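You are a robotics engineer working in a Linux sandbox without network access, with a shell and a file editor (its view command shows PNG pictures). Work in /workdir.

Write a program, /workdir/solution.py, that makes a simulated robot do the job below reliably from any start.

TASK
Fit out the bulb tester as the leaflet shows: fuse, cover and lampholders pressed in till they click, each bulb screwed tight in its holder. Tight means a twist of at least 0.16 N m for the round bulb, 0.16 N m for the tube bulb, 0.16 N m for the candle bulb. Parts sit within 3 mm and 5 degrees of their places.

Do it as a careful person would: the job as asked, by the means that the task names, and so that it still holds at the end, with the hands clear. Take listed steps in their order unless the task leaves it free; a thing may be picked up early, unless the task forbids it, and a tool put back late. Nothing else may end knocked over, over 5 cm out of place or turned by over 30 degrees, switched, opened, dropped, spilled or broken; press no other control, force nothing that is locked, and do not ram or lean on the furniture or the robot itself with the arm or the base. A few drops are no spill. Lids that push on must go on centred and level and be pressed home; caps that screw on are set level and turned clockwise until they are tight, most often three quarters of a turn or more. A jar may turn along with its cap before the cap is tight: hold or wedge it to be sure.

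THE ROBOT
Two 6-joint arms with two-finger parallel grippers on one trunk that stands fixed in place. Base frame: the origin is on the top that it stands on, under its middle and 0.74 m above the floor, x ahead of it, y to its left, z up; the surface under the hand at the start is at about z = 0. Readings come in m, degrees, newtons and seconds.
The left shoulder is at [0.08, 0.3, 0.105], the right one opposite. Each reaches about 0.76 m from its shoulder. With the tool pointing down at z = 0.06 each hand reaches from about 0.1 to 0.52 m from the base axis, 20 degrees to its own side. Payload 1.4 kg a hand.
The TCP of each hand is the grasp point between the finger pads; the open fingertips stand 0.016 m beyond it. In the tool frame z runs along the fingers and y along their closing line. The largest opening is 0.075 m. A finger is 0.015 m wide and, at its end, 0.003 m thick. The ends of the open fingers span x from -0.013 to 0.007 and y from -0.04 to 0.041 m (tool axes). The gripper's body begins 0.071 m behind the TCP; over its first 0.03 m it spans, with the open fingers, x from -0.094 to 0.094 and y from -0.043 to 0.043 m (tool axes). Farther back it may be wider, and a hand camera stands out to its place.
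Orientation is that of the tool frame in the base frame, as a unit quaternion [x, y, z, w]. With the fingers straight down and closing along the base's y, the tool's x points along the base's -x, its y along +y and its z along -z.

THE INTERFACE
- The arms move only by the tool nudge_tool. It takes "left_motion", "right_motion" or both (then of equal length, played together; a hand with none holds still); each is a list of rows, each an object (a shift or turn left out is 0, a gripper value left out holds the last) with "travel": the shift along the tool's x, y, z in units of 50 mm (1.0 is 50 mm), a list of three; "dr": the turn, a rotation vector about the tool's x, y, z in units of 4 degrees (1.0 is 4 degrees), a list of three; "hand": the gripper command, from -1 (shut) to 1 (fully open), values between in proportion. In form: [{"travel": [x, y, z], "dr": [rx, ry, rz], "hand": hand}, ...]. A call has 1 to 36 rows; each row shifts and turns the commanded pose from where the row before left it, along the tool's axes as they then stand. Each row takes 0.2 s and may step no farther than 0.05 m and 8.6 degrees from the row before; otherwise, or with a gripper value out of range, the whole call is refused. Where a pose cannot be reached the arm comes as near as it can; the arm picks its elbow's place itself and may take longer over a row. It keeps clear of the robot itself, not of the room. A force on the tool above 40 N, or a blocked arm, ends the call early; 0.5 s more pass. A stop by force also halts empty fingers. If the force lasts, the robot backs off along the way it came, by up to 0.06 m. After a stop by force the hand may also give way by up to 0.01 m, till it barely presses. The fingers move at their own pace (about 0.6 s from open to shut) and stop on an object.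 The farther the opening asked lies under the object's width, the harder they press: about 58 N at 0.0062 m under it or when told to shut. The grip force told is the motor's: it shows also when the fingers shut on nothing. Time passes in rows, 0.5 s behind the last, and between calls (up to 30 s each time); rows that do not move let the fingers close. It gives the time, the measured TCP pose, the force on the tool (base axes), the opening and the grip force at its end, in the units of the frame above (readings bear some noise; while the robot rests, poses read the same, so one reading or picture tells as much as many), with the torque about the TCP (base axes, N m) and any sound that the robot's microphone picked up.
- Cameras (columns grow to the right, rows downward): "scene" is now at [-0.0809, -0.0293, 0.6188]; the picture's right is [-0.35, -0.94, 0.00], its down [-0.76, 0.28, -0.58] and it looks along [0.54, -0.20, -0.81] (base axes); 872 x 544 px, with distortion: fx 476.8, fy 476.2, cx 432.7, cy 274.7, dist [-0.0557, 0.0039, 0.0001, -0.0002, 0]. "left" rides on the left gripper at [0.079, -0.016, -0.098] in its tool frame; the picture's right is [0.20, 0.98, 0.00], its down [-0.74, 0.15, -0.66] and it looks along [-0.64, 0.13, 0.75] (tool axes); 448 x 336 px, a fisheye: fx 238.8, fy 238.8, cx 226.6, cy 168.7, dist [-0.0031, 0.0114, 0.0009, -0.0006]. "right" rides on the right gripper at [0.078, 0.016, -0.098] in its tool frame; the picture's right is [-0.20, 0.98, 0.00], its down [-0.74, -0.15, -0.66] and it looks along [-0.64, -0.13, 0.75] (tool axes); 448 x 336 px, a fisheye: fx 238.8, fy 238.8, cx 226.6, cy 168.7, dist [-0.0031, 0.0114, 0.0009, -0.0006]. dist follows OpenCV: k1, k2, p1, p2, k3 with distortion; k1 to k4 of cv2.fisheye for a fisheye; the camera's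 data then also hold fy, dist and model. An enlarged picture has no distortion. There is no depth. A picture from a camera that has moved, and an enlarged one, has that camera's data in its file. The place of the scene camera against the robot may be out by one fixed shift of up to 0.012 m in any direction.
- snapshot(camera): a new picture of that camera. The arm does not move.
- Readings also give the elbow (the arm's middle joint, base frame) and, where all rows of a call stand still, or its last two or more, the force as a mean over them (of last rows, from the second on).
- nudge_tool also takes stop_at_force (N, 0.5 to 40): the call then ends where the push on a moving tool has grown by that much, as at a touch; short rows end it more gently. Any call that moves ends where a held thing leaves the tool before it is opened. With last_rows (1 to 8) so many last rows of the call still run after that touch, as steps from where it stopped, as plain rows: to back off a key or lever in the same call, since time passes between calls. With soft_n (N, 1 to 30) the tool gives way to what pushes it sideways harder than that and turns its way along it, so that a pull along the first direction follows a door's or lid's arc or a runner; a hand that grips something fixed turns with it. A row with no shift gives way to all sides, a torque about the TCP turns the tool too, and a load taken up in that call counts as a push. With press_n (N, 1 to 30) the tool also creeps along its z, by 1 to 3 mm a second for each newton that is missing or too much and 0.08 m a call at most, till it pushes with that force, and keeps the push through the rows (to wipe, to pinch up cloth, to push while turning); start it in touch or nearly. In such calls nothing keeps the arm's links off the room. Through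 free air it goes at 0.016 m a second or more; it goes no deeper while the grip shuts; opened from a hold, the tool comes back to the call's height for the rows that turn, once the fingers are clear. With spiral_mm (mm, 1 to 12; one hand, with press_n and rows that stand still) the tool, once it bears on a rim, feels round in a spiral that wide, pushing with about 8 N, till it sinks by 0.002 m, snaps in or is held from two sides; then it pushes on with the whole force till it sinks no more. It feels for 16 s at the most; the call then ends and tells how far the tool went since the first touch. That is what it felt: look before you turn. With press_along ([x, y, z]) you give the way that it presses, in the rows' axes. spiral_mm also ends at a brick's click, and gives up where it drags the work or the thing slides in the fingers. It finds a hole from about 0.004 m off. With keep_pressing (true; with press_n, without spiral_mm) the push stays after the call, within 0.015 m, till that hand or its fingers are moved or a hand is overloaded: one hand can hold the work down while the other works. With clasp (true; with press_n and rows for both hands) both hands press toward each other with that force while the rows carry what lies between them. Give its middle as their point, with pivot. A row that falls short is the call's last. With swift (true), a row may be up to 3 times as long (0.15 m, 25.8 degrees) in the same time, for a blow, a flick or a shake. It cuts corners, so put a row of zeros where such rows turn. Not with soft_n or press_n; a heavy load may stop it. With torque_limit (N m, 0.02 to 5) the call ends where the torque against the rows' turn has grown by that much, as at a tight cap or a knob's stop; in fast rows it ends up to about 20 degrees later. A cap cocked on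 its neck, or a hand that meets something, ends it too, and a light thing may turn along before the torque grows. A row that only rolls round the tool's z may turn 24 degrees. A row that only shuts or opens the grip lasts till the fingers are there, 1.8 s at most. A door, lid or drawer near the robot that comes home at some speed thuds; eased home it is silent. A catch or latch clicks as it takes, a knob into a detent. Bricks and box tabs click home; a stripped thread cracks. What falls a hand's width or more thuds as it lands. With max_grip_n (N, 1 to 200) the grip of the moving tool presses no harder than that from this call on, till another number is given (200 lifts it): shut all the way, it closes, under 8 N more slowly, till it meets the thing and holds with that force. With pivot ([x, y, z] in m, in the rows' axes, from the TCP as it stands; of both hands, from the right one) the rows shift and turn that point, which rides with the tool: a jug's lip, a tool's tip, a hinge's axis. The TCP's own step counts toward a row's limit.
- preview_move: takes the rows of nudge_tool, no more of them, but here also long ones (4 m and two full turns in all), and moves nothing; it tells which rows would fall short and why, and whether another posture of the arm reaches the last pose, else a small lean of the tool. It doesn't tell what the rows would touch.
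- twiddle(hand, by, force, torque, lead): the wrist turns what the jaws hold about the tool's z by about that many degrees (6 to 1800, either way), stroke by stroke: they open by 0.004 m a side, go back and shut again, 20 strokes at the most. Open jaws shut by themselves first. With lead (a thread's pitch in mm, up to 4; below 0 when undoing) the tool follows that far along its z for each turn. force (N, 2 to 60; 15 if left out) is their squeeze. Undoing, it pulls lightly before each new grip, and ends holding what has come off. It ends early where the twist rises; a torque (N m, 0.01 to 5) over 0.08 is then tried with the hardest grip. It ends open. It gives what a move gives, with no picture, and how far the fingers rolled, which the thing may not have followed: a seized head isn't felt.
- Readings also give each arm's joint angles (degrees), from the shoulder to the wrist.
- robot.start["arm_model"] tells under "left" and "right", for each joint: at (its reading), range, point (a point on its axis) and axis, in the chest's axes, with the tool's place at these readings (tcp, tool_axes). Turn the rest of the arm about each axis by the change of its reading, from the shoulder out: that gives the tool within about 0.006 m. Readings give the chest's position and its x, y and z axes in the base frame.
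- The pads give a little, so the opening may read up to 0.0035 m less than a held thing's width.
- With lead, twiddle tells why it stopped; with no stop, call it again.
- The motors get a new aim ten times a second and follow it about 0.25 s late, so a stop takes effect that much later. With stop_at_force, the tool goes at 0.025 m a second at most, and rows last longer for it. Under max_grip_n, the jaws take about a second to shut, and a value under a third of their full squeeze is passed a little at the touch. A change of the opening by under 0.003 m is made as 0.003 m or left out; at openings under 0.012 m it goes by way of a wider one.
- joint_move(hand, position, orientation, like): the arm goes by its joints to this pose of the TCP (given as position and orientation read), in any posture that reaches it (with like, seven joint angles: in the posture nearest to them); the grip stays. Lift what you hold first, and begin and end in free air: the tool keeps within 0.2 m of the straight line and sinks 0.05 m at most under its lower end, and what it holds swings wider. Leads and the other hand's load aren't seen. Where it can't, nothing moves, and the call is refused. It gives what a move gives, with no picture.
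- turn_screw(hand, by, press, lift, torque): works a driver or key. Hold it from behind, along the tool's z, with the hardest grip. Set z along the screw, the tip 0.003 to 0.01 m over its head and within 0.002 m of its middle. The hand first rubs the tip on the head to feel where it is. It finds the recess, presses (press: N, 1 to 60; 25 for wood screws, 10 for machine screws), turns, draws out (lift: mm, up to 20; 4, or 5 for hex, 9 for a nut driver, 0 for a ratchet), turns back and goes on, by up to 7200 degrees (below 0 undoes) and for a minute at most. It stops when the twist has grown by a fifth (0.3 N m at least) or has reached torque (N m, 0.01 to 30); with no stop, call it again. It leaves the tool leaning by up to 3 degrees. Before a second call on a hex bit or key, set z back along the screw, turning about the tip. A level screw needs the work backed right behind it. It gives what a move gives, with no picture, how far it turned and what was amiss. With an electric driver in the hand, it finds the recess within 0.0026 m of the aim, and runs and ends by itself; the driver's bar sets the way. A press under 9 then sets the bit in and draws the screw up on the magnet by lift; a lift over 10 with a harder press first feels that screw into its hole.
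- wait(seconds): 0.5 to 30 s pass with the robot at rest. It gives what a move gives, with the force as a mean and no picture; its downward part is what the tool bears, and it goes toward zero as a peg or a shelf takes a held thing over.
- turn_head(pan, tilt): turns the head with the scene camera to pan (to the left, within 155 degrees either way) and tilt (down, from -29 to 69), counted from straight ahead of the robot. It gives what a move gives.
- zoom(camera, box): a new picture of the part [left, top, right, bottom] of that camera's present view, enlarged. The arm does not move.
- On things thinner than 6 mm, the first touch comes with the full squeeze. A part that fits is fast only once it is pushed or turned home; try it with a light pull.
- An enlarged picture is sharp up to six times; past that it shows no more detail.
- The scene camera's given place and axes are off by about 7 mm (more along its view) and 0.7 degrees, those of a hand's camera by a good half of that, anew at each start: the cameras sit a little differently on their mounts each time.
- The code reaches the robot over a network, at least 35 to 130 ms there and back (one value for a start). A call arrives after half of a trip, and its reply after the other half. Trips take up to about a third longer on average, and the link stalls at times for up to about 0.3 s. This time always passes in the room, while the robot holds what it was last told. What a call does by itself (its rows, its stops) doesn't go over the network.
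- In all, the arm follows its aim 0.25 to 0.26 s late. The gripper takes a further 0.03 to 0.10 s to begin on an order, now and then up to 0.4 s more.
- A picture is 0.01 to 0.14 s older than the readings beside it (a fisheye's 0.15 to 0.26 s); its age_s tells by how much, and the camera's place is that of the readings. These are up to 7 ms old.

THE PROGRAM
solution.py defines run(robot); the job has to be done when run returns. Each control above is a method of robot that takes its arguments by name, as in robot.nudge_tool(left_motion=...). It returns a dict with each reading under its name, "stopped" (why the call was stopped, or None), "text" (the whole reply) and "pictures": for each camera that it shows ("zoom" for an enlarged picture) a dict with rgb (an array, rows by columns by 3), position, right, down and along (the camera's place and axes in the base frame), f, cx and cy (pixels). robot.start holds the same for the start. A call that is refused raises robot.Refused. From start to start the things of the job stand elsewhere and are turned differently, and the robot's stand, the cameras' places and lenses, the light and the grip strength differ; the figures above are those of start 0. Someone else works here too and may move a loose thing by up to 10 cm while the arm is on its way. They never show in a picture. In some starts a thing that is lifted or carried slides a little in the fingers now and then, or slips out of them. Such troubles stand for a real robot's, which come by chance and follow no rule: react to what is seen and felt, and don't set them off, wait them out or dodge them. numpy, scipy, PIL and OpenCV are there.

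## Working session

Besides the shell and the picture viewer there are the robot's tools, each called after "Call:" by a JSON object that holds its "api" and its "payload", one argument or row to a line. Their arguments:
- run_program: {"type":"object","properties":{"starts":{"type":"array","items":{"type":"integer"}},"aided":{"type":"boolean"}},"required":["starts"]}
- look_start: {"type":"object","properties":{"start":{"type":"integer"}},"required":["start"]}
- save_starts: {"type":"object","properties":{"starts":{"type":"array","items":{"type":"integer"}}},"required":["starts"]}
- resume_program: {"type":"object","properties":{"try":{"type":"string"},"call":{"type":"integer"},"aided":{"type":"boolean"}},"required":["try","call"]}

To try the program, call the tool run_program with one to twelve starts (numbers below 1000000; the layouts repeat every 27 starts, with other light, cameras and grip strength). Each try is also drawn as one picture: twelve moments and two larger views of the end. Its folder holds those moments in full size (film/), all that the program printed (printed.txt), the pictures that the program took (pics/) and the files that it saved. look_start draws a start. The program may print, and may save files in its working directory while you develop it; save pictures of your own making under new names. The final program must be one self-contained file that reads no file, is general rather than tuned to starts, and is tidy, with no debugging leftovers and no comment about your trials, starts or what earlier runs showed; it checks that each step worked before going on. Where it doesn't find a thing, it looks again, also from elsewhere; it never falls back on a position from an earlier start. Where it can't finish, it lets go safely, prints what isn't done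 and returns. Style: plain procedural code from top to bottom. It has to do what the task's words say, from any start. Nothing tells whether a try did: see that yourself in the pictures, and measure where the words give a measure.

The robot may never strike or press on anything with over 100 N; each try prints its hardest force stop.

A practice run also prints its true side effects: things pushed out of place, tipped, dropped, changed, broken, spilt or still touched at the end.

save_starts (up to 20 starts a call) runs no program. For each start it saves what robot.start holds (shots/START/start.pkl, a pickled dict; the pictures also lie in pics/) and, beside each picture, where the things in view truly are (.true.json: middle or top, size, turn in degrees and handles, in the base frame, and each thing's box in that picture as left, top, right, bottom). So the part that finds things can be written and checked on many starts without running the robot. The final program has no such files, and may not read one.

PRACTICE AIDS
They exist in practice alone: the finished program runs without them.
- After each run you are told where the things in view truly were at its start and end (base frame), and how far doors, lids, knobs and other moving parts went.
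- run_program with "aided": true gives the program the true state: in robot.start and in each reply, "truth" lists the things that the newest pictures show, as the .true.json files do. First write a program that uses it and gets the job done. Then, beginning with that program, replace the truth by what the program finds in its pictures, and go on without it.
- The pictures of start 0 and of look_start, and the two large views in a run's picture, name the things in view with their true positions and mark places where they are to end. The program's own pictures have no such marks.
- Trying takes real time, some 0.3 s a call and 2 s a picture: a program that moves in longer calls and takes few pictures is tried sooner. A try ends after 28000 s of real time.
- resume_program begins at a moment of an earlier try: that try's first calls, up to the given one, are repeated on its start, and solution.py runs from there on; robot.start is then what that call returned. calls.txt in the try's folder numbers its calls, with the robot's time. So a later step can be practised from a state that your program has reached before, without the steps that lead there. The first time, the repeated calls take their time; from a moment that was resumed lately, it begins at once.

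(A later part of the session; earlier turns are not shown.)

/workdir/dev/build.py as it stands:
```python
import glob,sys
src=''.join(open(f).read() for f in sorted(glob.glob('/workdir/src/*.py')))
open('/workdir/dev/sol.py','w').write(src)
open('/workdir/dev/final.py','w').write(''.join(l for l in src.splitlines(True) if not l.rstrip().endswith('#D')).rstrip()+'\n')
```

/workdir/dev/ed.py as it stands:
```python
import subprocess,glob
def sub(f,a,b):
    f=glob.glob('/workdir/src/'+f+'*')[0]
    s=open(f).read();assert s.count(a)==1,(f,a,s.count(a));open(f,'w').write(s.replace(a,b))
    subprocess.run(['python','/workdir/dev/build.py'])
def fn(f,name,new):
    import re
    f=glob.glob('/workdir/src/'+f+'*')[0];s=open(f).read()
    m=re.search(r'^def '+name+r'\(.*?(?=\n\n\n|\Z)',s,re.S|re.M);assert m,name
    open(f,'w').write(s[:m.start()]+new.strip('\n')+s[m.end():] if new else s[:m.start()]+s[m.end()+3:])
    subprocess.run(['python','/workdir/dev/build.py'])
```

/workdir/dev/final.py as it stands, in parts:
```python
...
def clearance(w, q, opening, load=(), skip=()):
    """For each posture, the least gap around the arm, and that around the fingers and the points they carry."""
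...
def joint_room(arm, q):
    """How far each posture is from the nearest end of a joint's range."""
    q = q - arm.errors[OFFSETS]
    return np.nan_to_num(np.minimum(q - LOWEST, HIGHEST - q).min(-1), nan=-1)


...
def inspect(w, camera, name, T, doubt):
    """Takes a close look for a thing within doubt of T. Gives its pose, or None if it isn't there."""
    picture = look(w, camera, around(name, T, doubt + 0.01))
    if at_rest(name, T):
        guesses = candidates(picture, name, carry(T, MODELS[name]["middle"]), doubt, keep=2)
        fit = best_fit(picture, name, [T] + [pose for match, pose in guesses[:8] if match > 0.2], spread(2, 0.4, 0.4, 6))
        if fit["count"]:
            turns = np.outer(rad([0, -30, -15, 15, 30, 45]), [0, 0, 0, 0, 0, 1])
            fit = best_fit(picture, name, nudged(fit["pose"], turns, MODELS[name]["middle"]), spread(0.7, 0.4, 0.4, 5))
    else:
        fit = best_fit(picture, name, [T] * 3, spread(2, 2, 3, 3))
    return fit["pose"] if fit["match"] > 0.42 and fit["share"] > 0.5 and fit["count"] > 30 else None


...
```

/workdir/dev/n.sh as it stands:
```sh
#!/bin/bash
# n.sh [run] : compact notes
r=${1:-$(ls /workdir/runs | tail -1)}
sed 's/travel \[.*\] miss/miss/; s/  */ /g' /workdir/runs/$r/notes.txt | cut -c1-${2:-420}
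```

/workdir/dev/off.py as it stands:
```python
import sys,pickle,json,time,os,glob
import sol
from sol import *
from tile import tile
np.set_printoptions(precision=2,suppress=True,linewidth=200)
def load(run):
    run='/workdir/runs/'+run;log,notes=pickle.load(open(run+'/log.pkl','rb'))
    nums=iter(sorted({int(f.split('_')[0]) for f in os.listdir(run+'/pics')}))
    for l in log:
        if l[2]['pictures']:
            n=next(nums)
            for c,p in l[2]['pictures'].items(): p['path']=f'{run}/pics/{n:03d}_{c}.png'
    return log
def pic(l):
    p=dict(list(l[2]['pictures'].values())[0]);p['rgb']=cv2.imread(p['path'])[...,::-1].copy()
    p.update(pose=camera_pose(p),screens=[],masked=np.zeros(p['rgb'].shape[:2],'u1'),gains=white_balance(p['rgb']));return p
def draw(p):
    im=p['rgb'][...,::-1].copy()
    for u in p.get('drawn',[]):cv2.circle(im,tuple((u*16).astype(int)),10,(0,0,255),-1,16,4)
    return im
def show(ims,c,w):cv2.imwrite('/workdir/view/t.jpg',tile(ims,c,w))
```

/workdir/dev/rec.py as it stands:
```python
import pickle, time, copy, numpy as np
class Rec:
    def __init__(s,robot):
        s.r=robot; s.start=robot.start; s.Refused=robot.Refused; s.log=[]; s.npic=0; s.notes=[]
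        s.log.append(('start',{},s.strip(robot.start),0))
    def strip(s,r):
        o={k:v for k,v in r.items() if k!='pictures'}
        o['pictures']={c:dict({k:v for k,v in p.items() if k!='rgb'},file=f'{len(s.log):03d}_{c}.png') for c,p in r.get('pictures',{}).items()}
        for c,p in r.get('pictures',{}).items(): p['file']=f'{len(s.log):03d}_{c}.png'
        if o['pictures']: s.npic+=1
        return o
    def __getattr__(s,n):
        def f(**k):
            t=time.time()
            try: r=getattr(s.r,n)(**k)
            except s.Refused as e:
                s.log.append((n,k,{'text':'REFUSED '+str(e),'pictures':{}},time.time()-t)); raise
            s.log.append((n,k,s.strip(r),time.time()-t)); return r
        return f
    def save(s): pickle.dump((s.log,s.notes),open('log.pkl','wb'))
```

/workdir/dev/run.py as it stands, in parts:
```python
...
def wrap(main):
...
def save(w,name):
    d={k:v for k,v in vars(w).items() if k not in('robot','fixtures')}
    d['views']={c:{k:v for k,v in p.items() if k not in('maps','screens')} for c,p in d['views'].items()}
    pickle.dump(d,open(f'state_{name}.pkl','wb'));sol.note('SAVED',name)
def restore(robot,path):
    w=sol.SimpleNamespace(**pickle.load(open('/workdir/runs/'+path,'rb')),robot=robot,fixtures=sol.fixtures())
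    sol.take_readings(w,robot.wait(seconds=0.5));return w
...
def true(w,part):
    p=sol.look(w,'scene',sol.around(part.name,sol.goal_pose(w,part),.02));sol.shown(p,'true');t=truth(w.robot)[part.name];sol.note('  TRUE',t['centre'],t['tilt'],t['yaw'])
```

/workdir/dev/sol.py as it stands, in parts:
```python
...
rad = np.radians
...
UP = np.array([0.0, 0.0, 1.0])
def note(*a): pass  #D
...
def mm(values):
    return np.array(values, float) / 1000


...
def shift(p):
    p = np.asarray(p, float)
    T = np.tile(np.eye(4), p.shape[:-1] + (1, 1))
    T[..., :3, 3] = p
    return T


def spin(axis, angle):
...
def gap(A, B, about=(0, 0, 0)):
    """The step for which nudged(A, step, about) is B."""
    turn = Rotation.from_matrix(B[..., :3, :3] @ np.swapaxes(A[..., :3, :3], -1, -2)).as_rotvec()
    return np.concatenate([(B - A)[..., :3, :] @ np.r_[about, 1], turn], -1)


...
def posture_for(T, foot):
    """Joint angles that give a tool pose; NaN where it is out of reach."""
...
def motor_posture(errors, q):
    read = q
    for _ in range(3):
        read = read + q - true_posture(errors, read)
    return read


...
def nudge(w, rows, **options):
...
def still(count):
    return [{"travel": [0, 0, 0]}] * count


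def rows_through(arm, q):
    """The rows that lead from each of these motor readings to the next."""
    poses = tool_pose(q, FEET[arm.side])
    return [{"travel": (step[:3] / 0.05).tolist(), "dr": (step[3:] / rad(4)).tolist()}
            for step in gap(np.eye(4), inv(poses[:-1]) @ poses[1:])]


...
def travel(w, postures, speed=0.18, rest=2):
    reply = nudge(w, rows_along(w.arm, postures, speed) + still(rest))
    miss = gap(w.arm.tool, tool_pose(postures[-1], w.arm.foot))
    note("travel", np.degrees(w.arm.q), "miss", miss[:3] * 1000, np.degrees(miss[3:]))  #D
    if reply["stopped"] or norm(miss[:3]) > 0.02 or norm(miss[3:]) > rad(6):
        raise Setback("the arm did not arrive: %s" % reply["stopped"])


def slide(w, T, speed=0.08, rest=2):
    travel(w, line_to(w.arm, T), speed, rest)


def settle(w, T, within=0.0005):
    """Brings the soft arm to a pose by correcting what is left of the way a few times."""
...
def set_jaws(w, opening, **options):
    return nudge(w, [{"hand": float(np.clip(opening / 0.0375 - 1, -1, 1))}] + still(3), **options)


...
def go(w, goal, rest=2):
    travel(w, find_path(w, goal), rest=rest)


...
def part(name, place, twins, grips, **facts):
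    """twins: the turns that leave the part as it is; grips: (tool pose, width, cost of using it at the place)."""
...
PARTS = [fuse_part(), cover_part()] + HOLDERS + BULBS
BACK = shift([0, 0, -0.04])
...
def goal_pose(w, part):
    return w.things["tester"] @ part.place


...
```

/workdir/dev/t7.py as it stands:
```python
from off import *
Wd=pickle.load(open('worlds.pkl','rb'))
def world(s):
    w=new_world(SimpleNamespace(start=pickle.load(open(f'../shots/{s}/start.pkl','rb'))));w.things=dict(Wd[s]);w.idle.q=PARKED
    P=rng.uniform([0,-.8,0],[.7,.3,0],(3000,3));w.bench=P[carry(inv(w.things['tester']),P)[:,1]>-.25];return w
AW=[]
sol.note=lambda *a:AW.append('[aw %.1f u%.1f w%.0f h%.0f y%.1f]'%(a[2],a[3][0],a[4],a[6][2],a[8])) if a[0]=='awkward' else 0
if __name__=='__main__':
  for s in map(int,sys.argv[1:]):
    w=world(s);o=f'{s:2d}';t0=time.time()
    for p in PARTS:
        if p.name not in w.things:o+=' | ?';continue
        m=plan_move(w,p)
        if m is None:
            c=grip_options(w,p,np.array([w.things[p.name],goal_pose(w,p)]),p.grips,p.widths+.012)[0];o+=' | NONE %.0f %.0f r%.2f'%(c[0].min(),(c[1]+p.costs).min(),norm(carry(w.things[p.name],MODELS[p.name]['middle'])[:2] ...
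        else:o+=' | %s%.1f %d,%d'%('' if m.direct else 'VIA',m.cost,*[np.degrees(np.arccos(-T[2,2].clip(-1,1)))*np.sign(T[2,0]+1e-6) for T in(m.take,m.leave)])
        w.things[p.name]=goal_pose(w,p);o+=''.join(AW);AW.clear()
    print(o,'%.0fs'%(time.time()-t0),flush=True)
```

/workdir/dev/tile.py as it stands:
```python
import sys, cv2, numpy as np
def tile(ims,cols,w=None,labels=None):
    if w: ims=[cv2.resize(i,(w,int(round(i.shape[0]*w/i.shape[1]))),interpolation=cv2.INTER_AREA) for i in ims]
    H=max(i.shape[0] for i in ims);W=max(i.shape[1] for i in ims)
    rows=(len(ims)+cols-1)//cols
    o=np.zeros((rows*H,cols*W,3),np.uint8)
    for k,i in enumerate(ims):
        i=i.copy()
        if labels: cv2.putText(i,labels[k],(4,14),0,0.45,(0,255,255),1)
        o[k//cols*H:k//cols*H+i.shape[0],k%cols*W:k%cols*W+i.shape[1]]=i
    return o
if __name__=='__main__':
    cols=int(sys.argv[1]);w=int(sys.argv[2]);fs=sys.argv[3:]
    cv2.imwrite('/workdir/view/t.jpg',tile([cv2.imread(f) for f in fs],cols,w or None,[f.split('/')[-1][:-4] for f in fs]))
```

Call:
{"api": "resume_program", "payload": {
  "try": "019_start8",
  "call": 258,
  "aided": true
}}

```text
start 8: the program ran to its end; ended at 501 s after 7 calls; force stops 0; side effects: none; picture: runs/020_start8/film.png
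truly, at the start (base frame, m): white lampholder middle [0.339, -0.226, 0.022], turned -58.0 degrees; round bulb middle [0.225, -0.36, 0.019], turned 173.0 degrees; black lampholder middle [0.161, -0.044, 0.022], turned 178.0 degrees; tube bulb middle [0.475, -0.523, 0.014], turned -76.0 degrees; brown lampholder middle [0.233, 0.141, 0.015], turned 65.0 degrees; candle bulb middle [0.17, -0.21, 0.017], turned 154.0 degrees; cartridge fuse middle [0.348, -0.307, 0.005], turned -63.0 degrees; fuse cover middle [0.197, -0.109, 0.014], turned 59.0 degrees; bulb block middle [0.509, -0.396, 0.012], turned -45.0 degrees; fuse cradle middle [0.566, -0.325, 0.012], turned -45.0 degrees; leaflet middle [0.608, -0.019, 0.133], turned -50.0 degrees
truly, at the end (base frame, m): white lampholder middle [0.293, -0.025, 0.05], turned 45.0 degrees; round bulb middle [0.225, -0.36, 0.019], turned 173.0 degrees; black lampholder middle [0.354, -0.085, 0.05], turned 45.0 degrees; brown lampholder middle [0.41, -0.141, 0.054], turned -135.0 degrees; candle bulb middle [0.17, -0.21, 0.017], turned 154.0 degrees; fuse cover middle [0.467, -0.198, 0.05], turned -45.0 degrees; leaflet middle [0.608, -0.019, 0.133], turned -50.0 degrees; fuse cradle middle [0.566, -0.325, 0.012], turned -45.0 degrees; bulb block middle [0.509, -0.396, 0.012], turned -45.0 degrees
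Traceback (most recent call last):
  File "/workdir/dev/run.py", line 21, in run
    try: main(R)
         ~~~~^^^
  File "solution.py", line 7, in main
    ease(w,.006);let_go(w,.04);move=take(w,part);press_home(w);let_go(w,move.opening);true(w,part)
                                    ~~~~^^^^^^^^
  File "/workdir/dev/sol.py", line 1287, in take
    move = reach_for(w, part)
  File "/workdir/dev/sol.py", line 1276, in reach_for
    raise Setback("the %s is not where it was" % part.name)
sol.Setback: the brown lampholder is not where it was
```

```bash
cd /workdir && dev/n.sh | grep -v "path\|miss";  python dev/tile.py 4 400 $(ls runs/020*/fit/* | tail -8)
```

```text
[4 489s r7] plan brown lampholder stop 1 cost 0.523 0.0355 0.487 tilts [13.96 15. ] [-1. -1.]
[7 501s r21] inspect hand brown lampholder 0.09 0.929 197
[7 501s r21] Traceback (most recent call last):
 File "/workdir/dev/run.py", line 21, in run
 try: main(R)
 ~~~~^^^
 File "solution.py", line 7, in main
 ease(w,.006);let_go(w,.04);move=take(w,part);press_home(w);let_go(w,move.opening);true(w,part)
 ~~~~^^^^^^^^
 File "/workdir/dev/sol.py", line 1287, in take
 move = reach_for(w, part)
 File "/workdir/dev/sol.py", line 1276, in reach_for
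 raise Setback("the %s is not where it was" % part.name)
sol.Setback: the brown lampholder is not where it was
```

View /workdir/view/t.jpg

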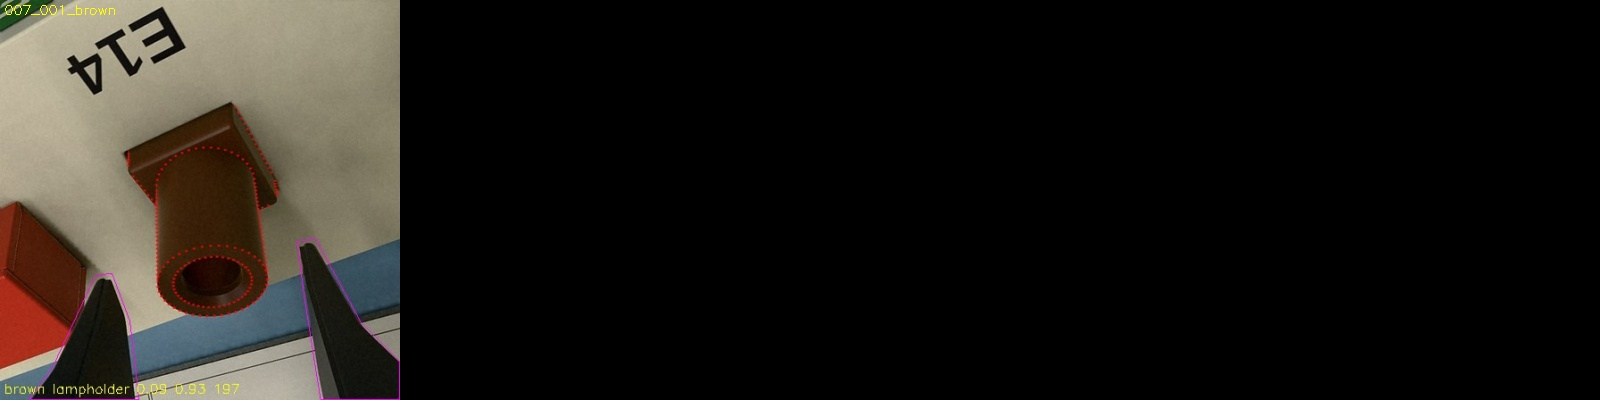

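```bash
cd /workdir/dev; python - <<'E'
from ed import *
sub('e','''    return fit["pose"] if fit["match"] > 0.42 and fit["share"] > 0.5 and fit["count"] > 30 else None
''','''    share, count = (0.5, 30) if fit["match"] > 0.42 else (0.75, 80)
    return fit["pose"] if fit["share"] > share and fit["count"] > count else None
''')
E
```

```text
(no output)
```

Call:
{"api": "resume_program", "payload": {
  "try": "019_start8",
  "call": 258,
  "aided": true
}}

```text
start 8: the program ran to its end; ended at 581 s after 53 calls; force stops 0; side effects: none; picture: runs/021_start8/film.png
truly, at the start (base frame, m): white lampholder middle [0.339, -0.226, 0.022], turned -58.0 degrees; round bulb middle [0.225, -0.36, 0.019], turned 173.0 degrees; black lampholder middle [0.161, -0.044, 0.022], turned 178.0 degrees; tube bulb middle [0.475, -0.523, 0.014], turned -76.0 degrees; brown lampholder middle [0.233, 0.141, 0.015], turned 65.0 degrees; candle bulb middle [0.17, -0.21, 0.017], turned 154.0 degrees; cartridge fuse middle [0.348, -0.307, 0.005], turned -63.0 degrees; fuse cover middle [0.197, -0.109, 0.014], turned 59.0 degrees; bulb block middle [0.509, -0.396, 0.012], turned -45.0 degrees; fuse cradle middle [0.566, -0.325, 0.012], turned -45.0 degrees; leaflet middle [0.608, -0.019, 0.133], turned -50.0 degrees
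truly, at the end (base frame, m): white lampholder middle [0.293, -0.025, 0.05], turned 45.0 degrees; round bulb middle [0.293, -0.026, 0.104], turned -120.0 degrees; black lampholder middle [0.354, -0.085, 0.05], turned 45.0 degrees; tube bulb middle [0.475, -0.523, 0.014], turned -76.0 degrees; brown lampholder middle [0.41, -0.141, 0.05], turned -135.0 degrees; candle bulb middle [0.17, -0.21, 0.017], turned 154.0 degrees; fuse cover middle [0.467, -0.198, 0.05], turned -45.0 degrees; leaflet middle [0.608, -0.019, 0.133], turned -50.0 degrees; fuse cradle middle [0.566, -0.325, 0.012], turned -45.0 degrees; bulb block middle [0.509, -0.396, 0.012], turned -45.0 degrees
```

```bash
cd /workdir && dev/n.sh | grep -v "path\|miss";  python dev/tile.py 4 400 $(ls runs/021*/fit/* | tail -8)
```

```text
[4 489s r7] plan brown lampholder stop 1 cost 0.523 0.0354 0.487 tilts [13.96 15. ] [-1. -1.]
[7 500s r19] inspect hand brown lampholder 0.09 0.929 197
[7 500s r19] hand sees brown lampholder [-0.08 -1.02 -0.73] [ 0.23 -0.24 0.23]
[15 517s r30] nudge {'max_grip_n': 40} F [-0.3 -0.7 -0.1] M [ 0.02 -0.01 0. ] open 25.5 35.5 []
[17 522s r38] nudge {} F [ 0.4 0.4 -0.1] M [-0.03 -0.02 0.01] open 25.5 35.5 ['heard: snap']
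[17 522s r38] snap 26
[20 526s r41] TRUE [0.41, -0.141, 0.05] 0 -135
[20 526s r41] SAVED c
[20 526s r41] plan round bulb stop 1 cost 1.14 0.162 0.98 tilts [18.79 60. ] [ 1. -1.]
[23 533s r48] inspect hand round bulb 0.955 0.849 185
[23 533s r48] hand sees round bulb [-1.47 0.54 0.51] [-0.56 -0.68 0.14]
[28 544s r55] nudge {'max_grip_n': 25} F [-0.8 0.6 1.3] M [-0.08 -0.03 0. ] open 44.4 23.2 []
[30 546s r57] held 0.854 146 [ 0.19 -0.23 0.99] [0.14 0.78 0.24]
[34 557s r67] trim 1 41 [ 0.18 -0.23 -0.52] [ 0.01 0.05 -0.05]
[35 557s r68] held 0.894 152 [-0.02 -0.03 -0.12] [0.73 0.02 0.35]
[37 561s r72] AT [-0.34 -0.26 23.95] [-0.16 0. 0.23] F [-0.3 -0.3 -1.2] [[0.293, -0.025, 0.119]]
[37 561s r72] SAVED d
[38 563s r73] lower 20 23.4 [ 0.6 -0.3 -1.5]
[39 564s r75] lower 16 19.7 [-0.4 -1. -0.3]
[40 566s r76] lower 12 17.3 [0.7 0.4 0.1]
[41 568s r77] lower 8.26 12 [0.2 0.3 0. ]
[42 569s r79] lower 4.26 9.76 [-0.7 -0.9 2.4]
[43 571s r80] lower 0.756 9.37 [ 0.2 -1. 2.6]
[44 572s r82] lower 0.374 9.37 [-0.9 -1.1 1.9]
[45 574s r84] lower 0.37 9.37 [-0.3 0.2 1.4]
[46 576s r85] lower 0.372 9.35 [-0.8 -0.8 -0.9]
[46 576s r85] AT [-0.1 0.88 9.37] [ 0.19 0.06 -0.1 ] F [-0.8 -0.8 -0.9] [[0.294, -0.025, 0.104]]
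[47 576s r86] TRUE [0.294, -0.025, 0.104] 0 -120
[48 576s r86] SAVED e
[52 581s r91] TRUE [0.293, -0.026, 0.104] 1 -120
[53 581s r92] SAVED f
```

View /workdir/view/t.jpg

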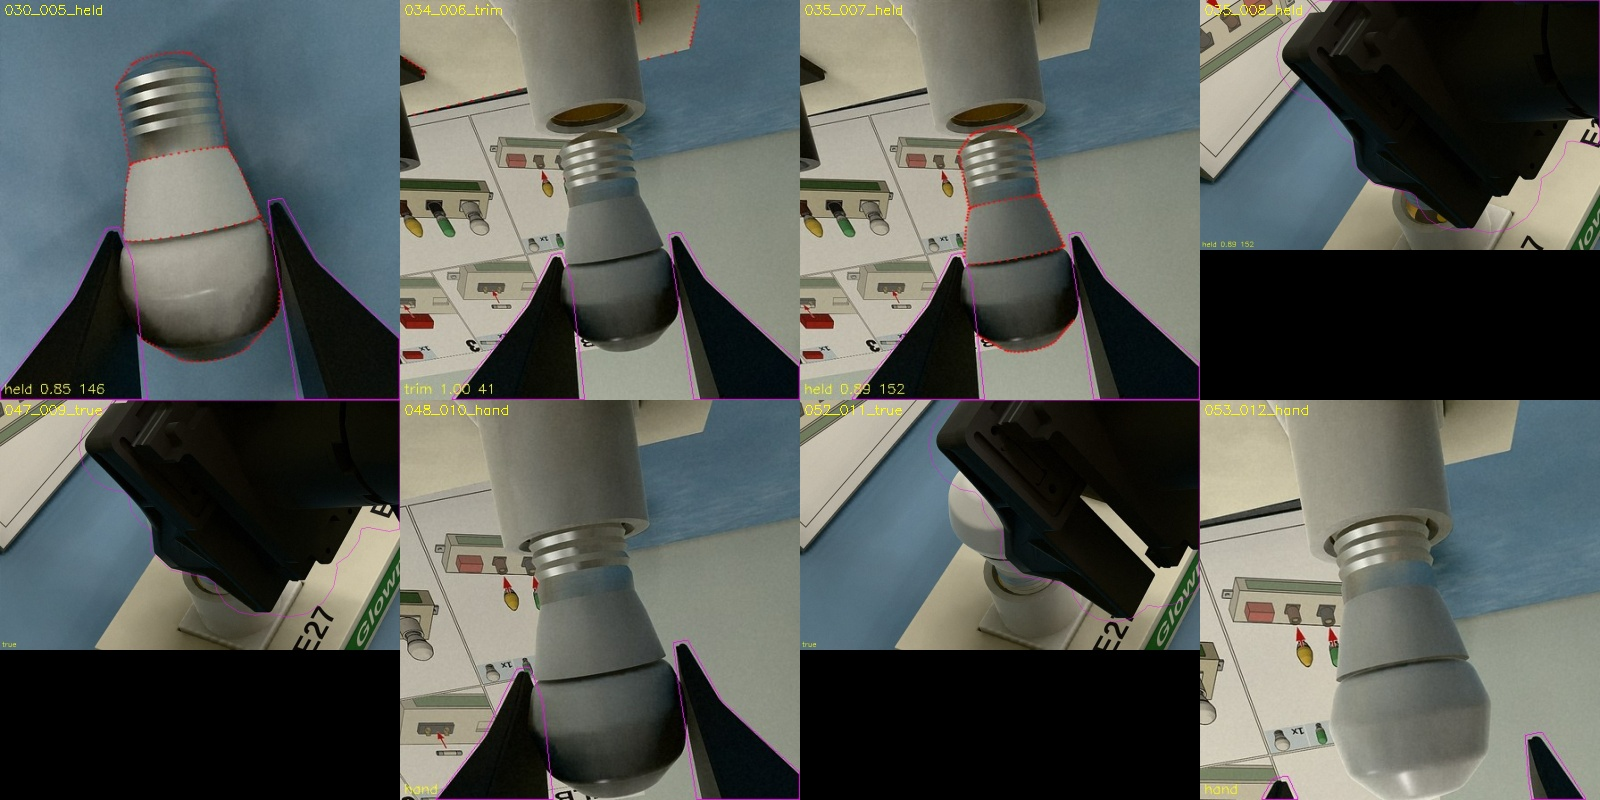

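```bash
cd /workdir; tail -1 runs/021_start8/calls.txt; cat > solution.py <<'E'
import sys; sys.path.insert(0,'/workdir/dev')
from run import *
from sol import *
import sol
def main(robot):
    w=restore(robot,'021_start8/state_f.pkl');part=PARTS[5]
    T=shift(.008*UP)@goal_pose(w,part)@spin(Z,rad(np.arange(0,360,5)))@shift(mm([0,0,56+6]))@spin(Y,np.pi)
    q=posture_for(T,w.arm.foot);T=T[np.abs(q[:,5]-w.arm.errors[5]+rad(110)).argmin()]
    go(w,posture_for(T@BACK,w.arm.foot));set_jaws(w,.06);settle(w,T@shift([0,0,-.02]),.001);settle(w,T,.001);save(w,'g')
    for k in range(3):
        set_jaws(w,0,max_grip_n=20);true(w,part);T=shift((w.arm.tool[2,3]-T[2,3])*UP)@T;A=T.copy();slide(w,shift(-.005*UP)@w.arm.tool)
        for j in range(10):
            B=A@spin(Z,rad(np.linspace(0,21,5)));A=B[-1]
            nudge(w,rows_through(w.arm,motor_posture(w.arm.errors,posture_for(B,w.arm.foot)))+still(2))
            d=gap(A,w.arm.tool);t=[t for t in w.reply['truth'] if t['name']==part.name]
            sol.note(d[:3]*1000,np.degrees(d[3:]),'F',np.array(w.reply['right_force']),'M',w.reply['right_wrist_torque'][2],w.arm.opening*1000,[(t['centre'][2],t['yaw'],t['tilt']) for t in t])
            if abs(d[5])>rad(3) or w.reply['stopped']:return
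        set_jaws(w,.06)
        travel(w,posture_for(T@spin(Z,rad(np.linspace(205,0,40))),w.arm.foot),speed=.2);settle(w,T,.001)
run=wrap(main)
E
```

```text
311 581.2 s zoom
```

Call:
{"api": "resume_program", "payload": {
  "try": "021_start8",
  "call": 311,
  "aided": true
}}

```text
start 8: the program ran to its end; ended at 697 s after 56 calls; force stops 0; side effects: none; picture: runs/022_start8/film.png
truly, at the start (base frame, m): white lampholder middle [0.339, -0.226, 0.022], turned -58.0 degrees; round bulb middle [0.225, -0.36, 0.019], turned 173.0 degrees; black lampholder middle [0.161, -0.044, 0.022], turned 178.0 degrees; tube bulb middle [0.475, -0.523, 0.014], turned -76.0 degrees; brown lampholder middle [0.233, 0.141, 0.015], turned 65.0 degrees; candle bulb middle [0.17, -0.21, 0.017], turned 154.0 degrees; cartridge fuse middle [0.348, -0.307, 0.005], turned -63.0 degrees; fuse cover middle [0.197, -0.109, 0.014], turned 59.0 degrees; bulb block middle [0.509, -0.396, 0.012], turned -45.0 degrees; fuse cradle middle [0.566, -0.325, 0.012], turned -45.0 degrees; leaflet middle [0.608, -0.019, 0.133], turned -50.0 degrees
truly, at the end (base frame, m): white lampholder middle [0.293, -0.025, 0.05], turned 45.0 degrees; round bulb middle [0.292, -0.025, 0.098], turned -28.0 degrees; black lampholder middle [0.354, -0.085, 0.05], turned 45.0 degrees; brown lampholder middle [0.41, -0.141, 0.05], turned -135.0 degrees; candle bulb middle [0.17, -0.21, 0.017], turned 154.0 degrees; fuse cover middle [0.467, -0.198, 0.05], turned -45.0 degrees; leaflet middle [0.608, -0.019, 0.133], turned -50.0 degrees; bulb block middle [0.509, -0.396, 0.012], turned -45.0 degrees
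```

```bash
cd /workdir && dev/n.sh | grep -v "path\|miss"
```

```text
[2 589s r6] nudge {} F [-1.3 -1.5 0.2] M [ 0.06 -0.02 -0.02] open 59.4 0.1 ['right hand out of reach, approached as far as the arm can: row 24 (row 24: joint 4 at its end (1 is at the shoulder); short by 0.008 m and 3.0 degrees)']
[7 598s r11] SAVED g
[8 601s r13] nudge {'max_grip_n': 20} F [ 0.1 -0.1 -0.1] M [ 0.01 -0.01 0.02] open 45.1 19.3 []
[9 601s r14] TRUE [0.293, -0.025, 0.104] 1 -120
[11 604s r17] [-0.81 -1.05 -0.25] [ 0.28 -0.21 0.32] F [ 0.1 -1. 0.6] M 0.04 45.1 [(0.104, -140.0, 1)]
[12 606s r19] [-0.81 -0.85 -0.79] [-0.03 -0.34 0.4 ] F [-0.6 -1.5 -0.9] M -0.01 45.1 [(0.104, -161.0, 1)]
[13 608s r20] [-1.35 -1.15 -0.84] [ 0.09 -0.29 0.59] F [-0.8 -1.5 1.8] M 0.04 45.1 [(0.104, 178.0, 1)]
[14 610s r22] [-2.35 -0.32 -0.96] [ 0.12 -0.17 0.66] F [-0.9 -3.2 0.5] M -0.01 45.1 [(0.104, 157.0, 1)]
[15 611s r24] [-1.59 -0.87 -1.31] [0.28 0. 0.49] F [0.8 0.3 0.9] M 0.05 45.1 [(0.104, 136.0, 1)]
[16 613s r26] [-1.45 -0.53 -1.55] [ 0.25 -0.18 0.32] F [-1.9 -2.3 1. ] M 0.02 45.1 [(0.103, 115.0, 1)]
[17 615s r28] [-1.53 0.5 -1.49] [ 0.26 -0.17 0.64] F [1.1 1.2 1.6] M 0.05 45.1 [(0.103, 94.0, 1)]
[18 617s r30] [-1.45 0.46 -1.97] [ 0.27 -0.35 0.59] F [-2.1 -1.1 0.5] M -0.01 45.1 [(0.103, 73.0, 1)]
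[19 619s r32] [-0.78 1.38 -1.61] [ 0.37 -0.39 0.44] F [3.1 3.4 2.8] M 0.04 45.1 [(0.103, 52.0, 1)]
[20 620s r33] [-0.81 1.55 -2.08] [ 0.31 -0.47 0.46] F [0.4 1.4 1. ] M 0.06 45.1 [(0.103, 31.0, 1)]
[24 633s r42] nudge {'max_grip_n': 20} F [-0.9 0.1 0.3] M [-0.01 0. 0. ] open 45.3 19.5 []
[25 633s r43] TRUE [0.292, -0.024, 0.102] 1 31
[27 637s r46] [ 0.2 -0.47 -0.44] [ 0.46 -0.39 0.32] F [-0.1 0.5 -0.7] M 0.03 45.3 [(0.102, 10.0, 1)]
[28 638s r47] [-0.01 -0.78 -0.65] [ 0.21 -0.6 0.51] F [-0.9 -3.6 0.4] M 0.07 45.3 [(0.102, -11.0, 1)]
[29 640s r49] [-0.47 -1.06 -0.95] [-0.05 -0.63 0.75] F [0.3 0.3 0.4] M 0.03 45.3 [(0.102, -31.0, 1)]
[30 642s r51] [-0.45 -0.95 -1.18] [-0.15 -0.39 0.74] F [-1.8 -1. -0.9] M 0.03 45.3 [(0.102, -52.0, 1)]
[31 644s r52] [-0.72 -0.77 -1.56] [-0.06 -0.32 0.73] F [ 0.4 0.1 -0.3] M 0.03 45.3 [(0.101, -73.0, 1)]
[32 646s r54] [-0.99 -0.52 -1.77] [-0.33 -0.25 0.82] F [ 1.7 -0.7 1.9] M 0.01 45.3 [(0.101, -94.0, 1)]
[33 647s r56] [-1.23 -0.11 -1.74] [-0.26 0.22 0.75] F [-0.4 0.4 -0.4] M 0.05 45.3 [(0.101, -115.0, 0)]
[34 649s r58] [-0.72 0.12 -2.1 ] [0.18 0.33 0.71] F [1.3 2.5 1.9] M 0.01 45.3 [(0.101, -136.0, 1)]
[35 651s r59] [-0.86 0.25 -2.41] [0.24 0.1 0.55] F [ 0.3 -0.2 1.2] M -0.02 45.3 [(0.1, -158.0, 1)]
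[36 653s r61] [-0.78 1.25 -2.48] [0. 0.27 0.71] F [1.3 0.8 0.6] M 0.04 45.3 [(0.1, -178.0, 1)]
[41 667s r71] nudge {'max_grip_n': 20} F [-0.8 0.2 0.3] M [ 0.03 -0.04 -0.03] open 45.3 19.7 []
[42 667s r71] TRUE [0.294, -0.025, 0.1] 1 -178
[44 671s r75] [-1.02 -0.55 0.04] [ 0.53 -0.53 0.9 ] F [ 0. -0.7 0. ] M 0.02 45.3 [(0.1, 161.0, 1)]
[45 672s r76] [-0.52 -0.69 -0.47] [ 0.25 -0.76 1.27] F [-0.7 -0.8 0.3] M 0.07 45.3 [(0.1, 141.0, 1)]
[46 674s r78] [-0.97 -0.97 -0.75] [ 0.27 -0.6 1.17] F [-1.3 -0.1 0.7] M 0.02 45.3 [(0.1, 119.0, 1)]
[47 676s r80] [-1.28 -1.05 -1.02] [ 0.3 -0.76 1.23] F [-0.9 -0.7 0.6] M 0.03 45.3 [(0.1, 99.0, 1)]
[48 678s r81] [-0.95 -1.29 -1.16] [ 0.51 -0.66 1.25] F [0. 0. 1.] M 0.07 45.3 [(0.099, 78.0, 1)]
[49 680s r83] [-0.99 -1.03 -1.35] [ 0.35 -0.51 1.05] F [1.7 0.4 2.4] M 0.01 45.3 [(0.099, 56.0, 1)]
[50 681s r85] [-0.77 -0.51 -1.27] [ 0.41 -0.5 1.34] F [1.1 1.6 3. ] M 0.03 45.3 [(0.099, 36.0, 1)]
[51 683s r87] [-1.09 -0.02 -1.55] [ 0.14 -0.46 1.17] F [ 1.4 -0.2 1.8] M 0.03 45.3 [(0.099, 14.0, 1)]
[52 685s r88] [-0.6 -0.1 -1.72] [ 0.13 -0.35 1.02] F [0.4 0.5 0.9] M 0.02 45.3 [(0.098, -7.0, 1)]
[53 687s r90] [-1.23 0.29 -1.97] [ 0.19 -0.43 1.12] F [0.9 0.7 1.8] M 0.04 45.3 [(0.098, -28.0, 1)]
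```

```bash
cd /workdir; tail -1 runs/022_start8/calls.txt; cat > solution.py <<'E'
import sys; sys.path.insert(0,'/workdir/dev')
from run import *
from sol import *
import sol
def main(robot):
    w=restore(robot,'022_start8/state_g.pkl');part=PARTS[5]
    T=shift(.002*UP)@goal_pose(w,part)@spin(Z,rad(np.arange(0,360,5)))@shift(mm([0,0,56+6]))@spin(Y,np.pi)
    q=posture_for(T,w.arm.foot);T=T[np.abs(q[:,5]-w.arm.errors[5]+rad(110)).argmin()]
    for k in range(3):
        set_jaws(w,0,max_grip_n=20);true(w,part);T=shift((w.arm.tool[2,3]-T[2,3])*UP)@T;A=T.copy();slide(w,shift(-.005*UP)@w.arm.tool);a=0;step=15
        while a<205:
            B=A@spin(Z,rad(np.linspace(0,step,5)));A=B[-1];a+=step
            nudge(w,rows_through(w.arm,motor_posture(w.arm.errors,posture_for(B,w.arm.foot)))+still(2))
            d=gap(A,w.arm.tool);t=[t for t in w.reply['truth'] if t['name']==part.name]
            sol.note(a,np.degrees(d[5]),'M',w.reply['right_wrist_torque'][2],[(t['centre'][2],t['yaw'],t['tilt']) for t in t])
            if abs(d[5])>rad(2):step=3;n=locals().get('n',0)+1
            if w.reply['stopped'] or w.reply.get('heard') or locals().get('n',0)>12:return
        set_jaws(w,.06)
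        travel(w,posture_for(T@spin(Z,rad(np.linspace(205,0,40))),w.arm.foot),speed=.2);settle(w,T,.001)
run=wrap(main)
E
```

```text
367 697.2 s nudge_tool
```

Call:
{"api": "resume_program", "payload": {
  "try": "022_start8",
  "call": 367,
  "aided": true
}}

```text
start 8: the program ran to its end; ended at 776 s after 43 calls; force stops 0; side effects: tester bulb round is still touched; picture: runs/023_start8/film.png
truly, at the start (base frame, m): white lampholder middle [0.339, -0.226, 0.022], turned -58.0 degrees; round bulb middle [0.225, -0.36, 0.019], turned 173.0 degrees; black lampholder middle [0.161, -0.044, 0.022], turned 178.0 degrees; tube bulb middle [0.475, -0.523, 0.014], turned -76.0 degrees; brown lampholder middle [0.233, 0.141, 0.015], turned 65.0 degrees; candle bulb middle [0.17, -0.21, 0.017], turned 154.0 degrees; cartridge fuse middle [0.348, -0.307, 0.005], turned -63.0 degrees; fuse cover middle [0.197, -0.109, 0.014], turned 59.0 degrees; bulb block middle [0.509, -0.396, 0.012], turned -45.0 degrees; fuse cradle middle [0.566, -0.325, 0.012], turned -45.0 degrees; leaflet middle [0.608, -0.019, 0.133], turned -50.0 degrees
truly, at the end (base frame, m): white lampholder middle [0.293, -0.025, 0.05], turned 44.0 degrees; round bulb middle [0.293, -0.025, 0.095], turned 59.0 degrees; black lampholder middle [0.354, -0.085, 0.05], turned 45.0 degrees; tube bulb middle [0.475, -0.523, 0.014], turned -76.0 degrees; brown lampholder middle [0.41, -0.141, 0.05], turned -135.0 degrees; candle bulb middle [0.17, -0.21, 0.017], turned 154.0 degrees; fuse cover middle [0.467, -0.198, 0.05], turned -45.0 degrees; leaflet middle [0.608, -0.019, 0.133], turned -50.0 degrees
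```

```bash
cd /workdir && dev/n.sh | grep -v "path\|miss"
```

```text
[2 701s r4] nudge {'max_grip_n': 20} F [ 1. -0.8 -0.5] M [-0.02 0.02 -0.02] open 45.5 20.5 []
[3 701s r5] TRUE [0.292, -0.025, 0.098] 1 -28
[5 705s r8] 15 0.666 M 0.04 [(0.098, -43.0, 1)]
[6 706s r10] 30 1.12 M 0.03 [(0.098, -57.0, 1)]
[7 708s r12] 45 1.15 M 0.07 [(0.098, -72.0, 1)]
[8 710s r13] 60 1.1 M 0.07 [(0.098, -87.0, 1)]
[9 712s r15] 75 1.47 M 0.08 [(0.098, -102.0, 1)]
[10 714s r17] 90 1.03 M 0.08 [(0.097, -117.0, 1)]
[11 715s r19] 105 1.31 M 0.05 [(0.097, -132.0, 1)]
[12 717s r20] 120 1.18 M 0.04 [(0.097, -147.0, 1)]
[13 719s r22] 135 1.28 M 0.05 [(0.097, -162.0, 1)]
[14 721s r24] 150 1.1 M 0.04 [(0.097, -177.0, 1)]
[15 722s r26] 165 1.04 M 0.04 [(0.097, 168.0, 1)]
[16 724s r27] 180 1.09 M 0.06 [(0.096, 153.0, 0)]
[17 726s r29] 195 1.36 M 0.05 [(0.096, 138.0, 0)]
[18 728s r30] 210 1.23 M 0.04 [(0.096, 123.0, 0)]
[25 746s r41] nudge {'max_grip_n': 20} F [0.1 0.1 0.3] M [-0.05 -0.02 0.02] open 45.5 20.7 []
[26 746s r42] TRUE [0.293, -0.025, 0.096] 0 123
[28 750s r45] 15 0.414 M 0.05 [(0.096, 109.0, 0)]
[29 752s r47] 30 0.103 M 0.03 [(0.096, 93.0, 0)]
[30 753s r48] 45 1.15 M 0.13 [(0.096, 79.0, 0)]
[31 755s r50] 60 2.25 M 0.24 [(0.095, 66.0, 0)]
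[32 757s r51] 63 2.8 M 0.2 [(0.095, 63.0, 0)]
[33 759s r53] 66 2.54 M 0.28 [(0.095, 60.0, 0)]
[34 760s r55] 69 4.23 M 0.69 [(0.095, 59.0, 0)]
[35 762s r56] 72 6.42 M 0.78 [(0.095, 59.0, 0)]
[36 764s r58] 75 6.74 M 0.83 [(0.095, 59.0, 0)]
[37 766s r60] 78 5.6 M 0.69 [(0.095, 59.0, 0)]
[38 768s r61] 81 5.85 M 0.7 [(0.095, 59.0, 0)]
[39 769s r63] 84 4.95 M 0.58 [(0.095, 59.0, 0)]
[40 771s r65] 87 3.81 M 0.48 [(0.095, 59.0, 0)]
[41 773s r66] 90 3.97 M 0.44 [(0.095, 59.0, 0)]
[42 775s r68] 93 5.66 M 0.68 [(0.095, 59.0, 0)]
[43 776s r70] 96 6.62 M 0.82 [(0.095, 59.0, 0)]
```

```bash
cd /workdir; cat > solution.py <<'E'
import sys; sys.path.insert(0,'/workdir/dev')
from run import *
from sol import *
import sol
def main(robot):
    w=restore(robot,'022_start8/state_g.pkl');part=PARTS[5]
    def rep(A):
        d=gap(A,w.arm.tool);t=[t for t in w.reply['truth'] if t['name']==part.name]
        sol.note(d[:3]*1000,np.degrees(d[5]),'M',w.reply['right_wrist_torque'][2],[(t['centre'][2],t['yaw'],t['tilt']) for t in t],w.reply['stopped'])
    def turn(a,n,**k):
        A=w.arm.tool;B=A@spin(Z,rad(np.linspace(0,a,n+1)))
        nudge(w,rows_through(w.arm,motor_posture(w.arm.errors,posture_for(B,w.arm.foot))),**k);rep(A)
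    true(w,part)
    turn(150,30,torque_limit=.2)
    A=w.arm.tool
    for i in range(3):nudge(w,still(3));rep(A)
    for f in (30,45,70):
        set_jaws(w,0,max_grip_n=f);rep(A)
        for i in range(4):turn(3,3)
    A=w.arm.tool;set_jaws(w,.06);rep(A)
run=wrap(main)
E
```

```text
(no output)
```

Call:
{"api": "resume_program", "payload": {
  "try": "023_start8",
  "call": 394,
  "aided": true
}}

```text
start 8: the program ran to its end; ended at 778 s after 22 calls; force stops 0; side effects: none; picture: runs/024_start8/film.png
truly, at the start (base frame, m): white lampholder middle [0.339, -0.226, 0.022], turned -58.0 degrees; round bulb middle [0.225, -0.36, 0.019], turned 173.0 degrees; black lampholder middle [0.161, -0.044, 0.022], turned 178.0 degrees; tube bulb middle [0.475, -0.523, 0.014], turned -76.0 degrees; brown lampholder middle [0.233, 0.141, 0.015], turned 65.0 degrees; candle bulb middle [0.17, -0.21, 0.017], turned 154.0 degrees; cartridge fuse middle [0.348, -0.307, 0.005], turned -63.0 degrees; fuse cover middle [0.197, -0.109, 0.014], turned 59.0 degrees; bulb block middle [0.509, -0.396, 0.012], turned -45.0 degrees; fuse cradle middle [0.566, -0.325, 0.012], turned -45.0 degrees; leaflet middle [0.608, -0.019, 0.133], turned -50.0 degrees
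truly, at the end (base frame, m): white lampholder middle [0.293, -0.025, 0.05], turned 44.0 degrees; round bulb middle [0.293, -0.025, 0.095], turned 59.0 degrees; black lampholder middle [0.354, -0.085, 0.05], turned 45.0 degrees; tube bulb middle [0.475, -0.523, 0.014], turned -76.0 degrees; brown lampholder middle [0.41, -0.141, 0.05], turned -135.0 degrees; candle bulb middle [0.17, -0.21, 0.017], turned 154.0 degrees; fuse cover middle [0.467, -0.198, 0.05], turned -45.0 degrees; leaflet middle [0.608, -0.019, 0.133], turned -50.0 degrees
```

```bash
cd /workdir && dev/n.sh | grep -v "path\|miss"
```

```text
[2 750s r4] TRUE [0.293, -0.025, 0.096] 0 123
[3 754s r7] nudge {'torque_limit': 0.2} F [-0.3 0.2 0.7] M [ 0.02 -0.02 -0.13] open 45.5 20 ['stopped in row 12 (right hand): the torque grew by the amount asked; the commanded pose is now the measured one']
[3 754s r7] [ 0.41 -0.61 -0.49] -54.1 M -0.13 [(0.095, 69.0, 0)] stopped in row 12 (right hand): the torque grew by the amount asked; the commanded pose is now the measured one
[4 755s r8] [-0. 0.1 -0. ] 1.31e-06 M -0.06 [(0.095, 69.0, 0)] None
[5 756s r9] [-0. 0.1 -0. ] 1.31e-06 M -0.02 [(0.095, 69.0, 0)] None
[6 757s r10] [-0. 0.1 -0. ] 1.31e-06 M -0.02 [(0.095, 69.0, 0)] None
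[7 759s r11] nudge {'max_grip_n': 30} F [ 0. -0.7 -0.6] M [0. 0. 0.] open 45.5 31.3 []
[7 759s r11] [-0.1 0.1 -0. ] 6.52e-06 M 0 [(0.095, 69.0, 0)] None
[8 760s r12] [ 0.21 -0.46 -0.03] -0.987 M 0.22 [(0.095, 68.0, 0)] None
[9 761s r14] [-0.02 0.41 -0.06] -2.38 M 0.26 [(0.095, 66.0, 0)] None
[10 762s r15] [-0.01 -0.06 -0. ] -2.94 M 0.25 [(0.095, 63.0, 0)] None
[11 763s r16] [ 0.22 0.45 -0.14] -3.26 M 0.27 [(0.095, 60.0, 0)] None
[12 765s r17] nudge {'max_grip_n': 45} F [ 0.8 0. -0.7] M [-0.01 -0.01 0.15] open 45.5 42 []
[12 765s r17] [ 0.4 0.54 -0.14] -9.57 M 0.15 [(0.095, 60.0, 0)] None
[13 766s r18] [-0.39 -0.36 -0.21] -1.06 M 0.6 [(0.095, 59.0, 0)] None
[14 767s r20] [0.39 0.31 0.06] -0.166 M 1.06 [(0.095, 59.0, 0)] None
[15 768s r21] [0.21 0.52 0.01] -0.329 M 1.53 [(0.095, 59.0, 0)] None
[16 770s r22] [ 0.2 -0.08 -0.35] -0.414 M 1.91 [(0.095, 59.0, 0)] None
[17 771s r24] nudge {'max_grip_n': 70} F [ 0.1 -1.2 0. ] M [0. 0.08 1.76] open 45.8 41.6 []
[17 771s r24] [ 0.71 0.94 -0.64] -11.6 M 1.76 [(0.095, 59.0, 0)] None
[18 772s r25] [-0.11 0.6 -0.12] -2.02 M 1.83 [(0.095, 59.0, 0)] None
[19 773s r26] [-0.16 1.29 0.2 ] -3.97 M 1.76 [(0.095, 59.0, 0)] None
[20 774s r27] [ 0.27 0.64 -0.31] -3.64 M 1.58 [(0.095, 59.0, 0)] None
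[21 776s r29] [0.53 0.37 0.17] -6.4 M 1.08 [(0.095, 59.0, 0)] None
[22 778s r30] [-1.11 -1.31 -0.15] -7.09 M 0.03 [(0.095, 59.0, 0)] None
```

```bash
cd /workdir/dev; export OMP_NUM_THREADS=1; python - <<'E'
from t7 import *
for z in (.115,.125):print([int(np.degrees(posture_for(shift([.06+r,-.3,z])@spin(Z,rad(np.arange(-110,111,10)))@spin(Y,np.pi),FEET['right'])[:,3]).max()) for r in np.arange(.2,.46,.05)])
for s in Wd:
    w=world(s);o=''
    for p in PARTS:
        w.things[p.name]=goal_pose(w,p)
        if p in BULBS:
            T=goal_pose(w,p)@spin(Z,rad(np.arange(0,360,5)))@shift(mm([0,0,69]))@spin(Y,np.pi)
            q=posture_for(T,w.arm.foot);ok=joint_room(w.arm,q)>rad(2);c=clearance(w,q[ok],.06,skip=[p.name]).min(1) if ok.any() else np.zeros(0)
            o+=' r%.2f %d/%d'%(norm(T[0,:2,3]-[.06,-.3]),5*(c>.006).sum(),5*ok.sum())
    print(s,o,end=' |')
E
```

```text
Traceback (most recent call last):
  File "<stdin>", line 2, in <module>
ValueError: cannot convert float NaN to integer
```

```bash
cd /workdir/dev; export OMP_NUM_THREADS=1; python - <<'E'
from t7 import *
for z in (.115,.125):print([int(np.nanmax(np.degrees(posture_for(shift([.06+r,-.3,z])@spin(Z,rad(np.arange(-110,111,10)))@spin(Y,np.pi),FEET['right'])[:,3]))) for r in np.arange(.2,.46,.05)])
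for s in Wd:
    w=world(s);o=''
    for p in PARTS:
        w.things[p.name]=goal_pose(w,p)
        if p in BULBS:
            T=goal_pose(w,p)@spin(Z,rad(np.arange(0,360,5)))@shift(mm([0,0,69]))@spin(Y,np.pi)
            q=posture_for(T,w.arm.foot);ok=joint_room(w.arm,q)>rad(2);c=clearance(w,q[ok],.06,skip=[p.name]).min(1) if ok.any() else np.zeros(0)
            o+=' r%.2f %d/%d'%(norm(T[0,:2,3]-[.06,-.3]),5*(c>.006).sum(),5*ok.sum())
    print(s,o,end=' |')
E
```

```text
[76, 73, 75, 79, 88, 98]
[78, 75, 77, 82, 91, 98]
0  r0.36 240/240 r0.31 240/240 r0.29 245/245 |1  r0.31 240/240 r0.32 240/240 r0.36 240/240 |2  r0.32 245/245 r0.31 245/245 r0.32 245/245 |3  r0.36 240/240 r0.36 240/240 r0.38 145/145 |4  r0.36 245/245 r0.36 240/240 r0.38 145/145 |5  r0.36 240/240 r0.31 245/245 r0.29 245/245 |6  r0.31 245/245 r0.33 240/240 r0.36 240/240 |7  r0.36 240/240 r0.37 200/200 r0.40 80/80 |8  r0.36 245/245 r0.36 240/240 r0.38 145/145 |9  r0.31 245/245 r0.28 245/245 r0.28 240/240 |10  r0.31 240/240 r0.33 240/240 r0.36 240/240 |11  r0.36 245/245 r0.36 240/240 r0.38 145/145 |12  r0.25 245/245 r0.32 240/240 r0.38 145/145 |13  r0.31 245/245 r0.33 245/245 r0.36 240/240 |14  r0.31 245/245 r0.33 240/240 r0.36 240/240 |15  r0.36 240/240 r0.37 185/185 r0.40 80/80 |17  r0.37 240/240 r0.36 240/240 r0.37 240/240 |18  r0.36 240/240 r0.36 240/240 r0.38 140/140 |19  r0.31 245/245 r0.33 245/245 r0.36 240/240 |20  r0.37 230/230 r0.36 245/245 r0.37 240/240 |21  r0.31 245/245 r0.33 240/240 r0.36 240/240 |22  r0.31 240/240 r0.33 240/240 r0.36 240/240 |23  r0.31 245/245 r0.33 245/245 r0.36 240/240 |24  r0.31 245/245 r0.33 245/245 r0.36 240/240 |25  r0.31 240/240 r0.32 240/240 r0.36 240/240 |26  r0.36 240/240 r0.37 185/185 r0.40 80/80 |
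```

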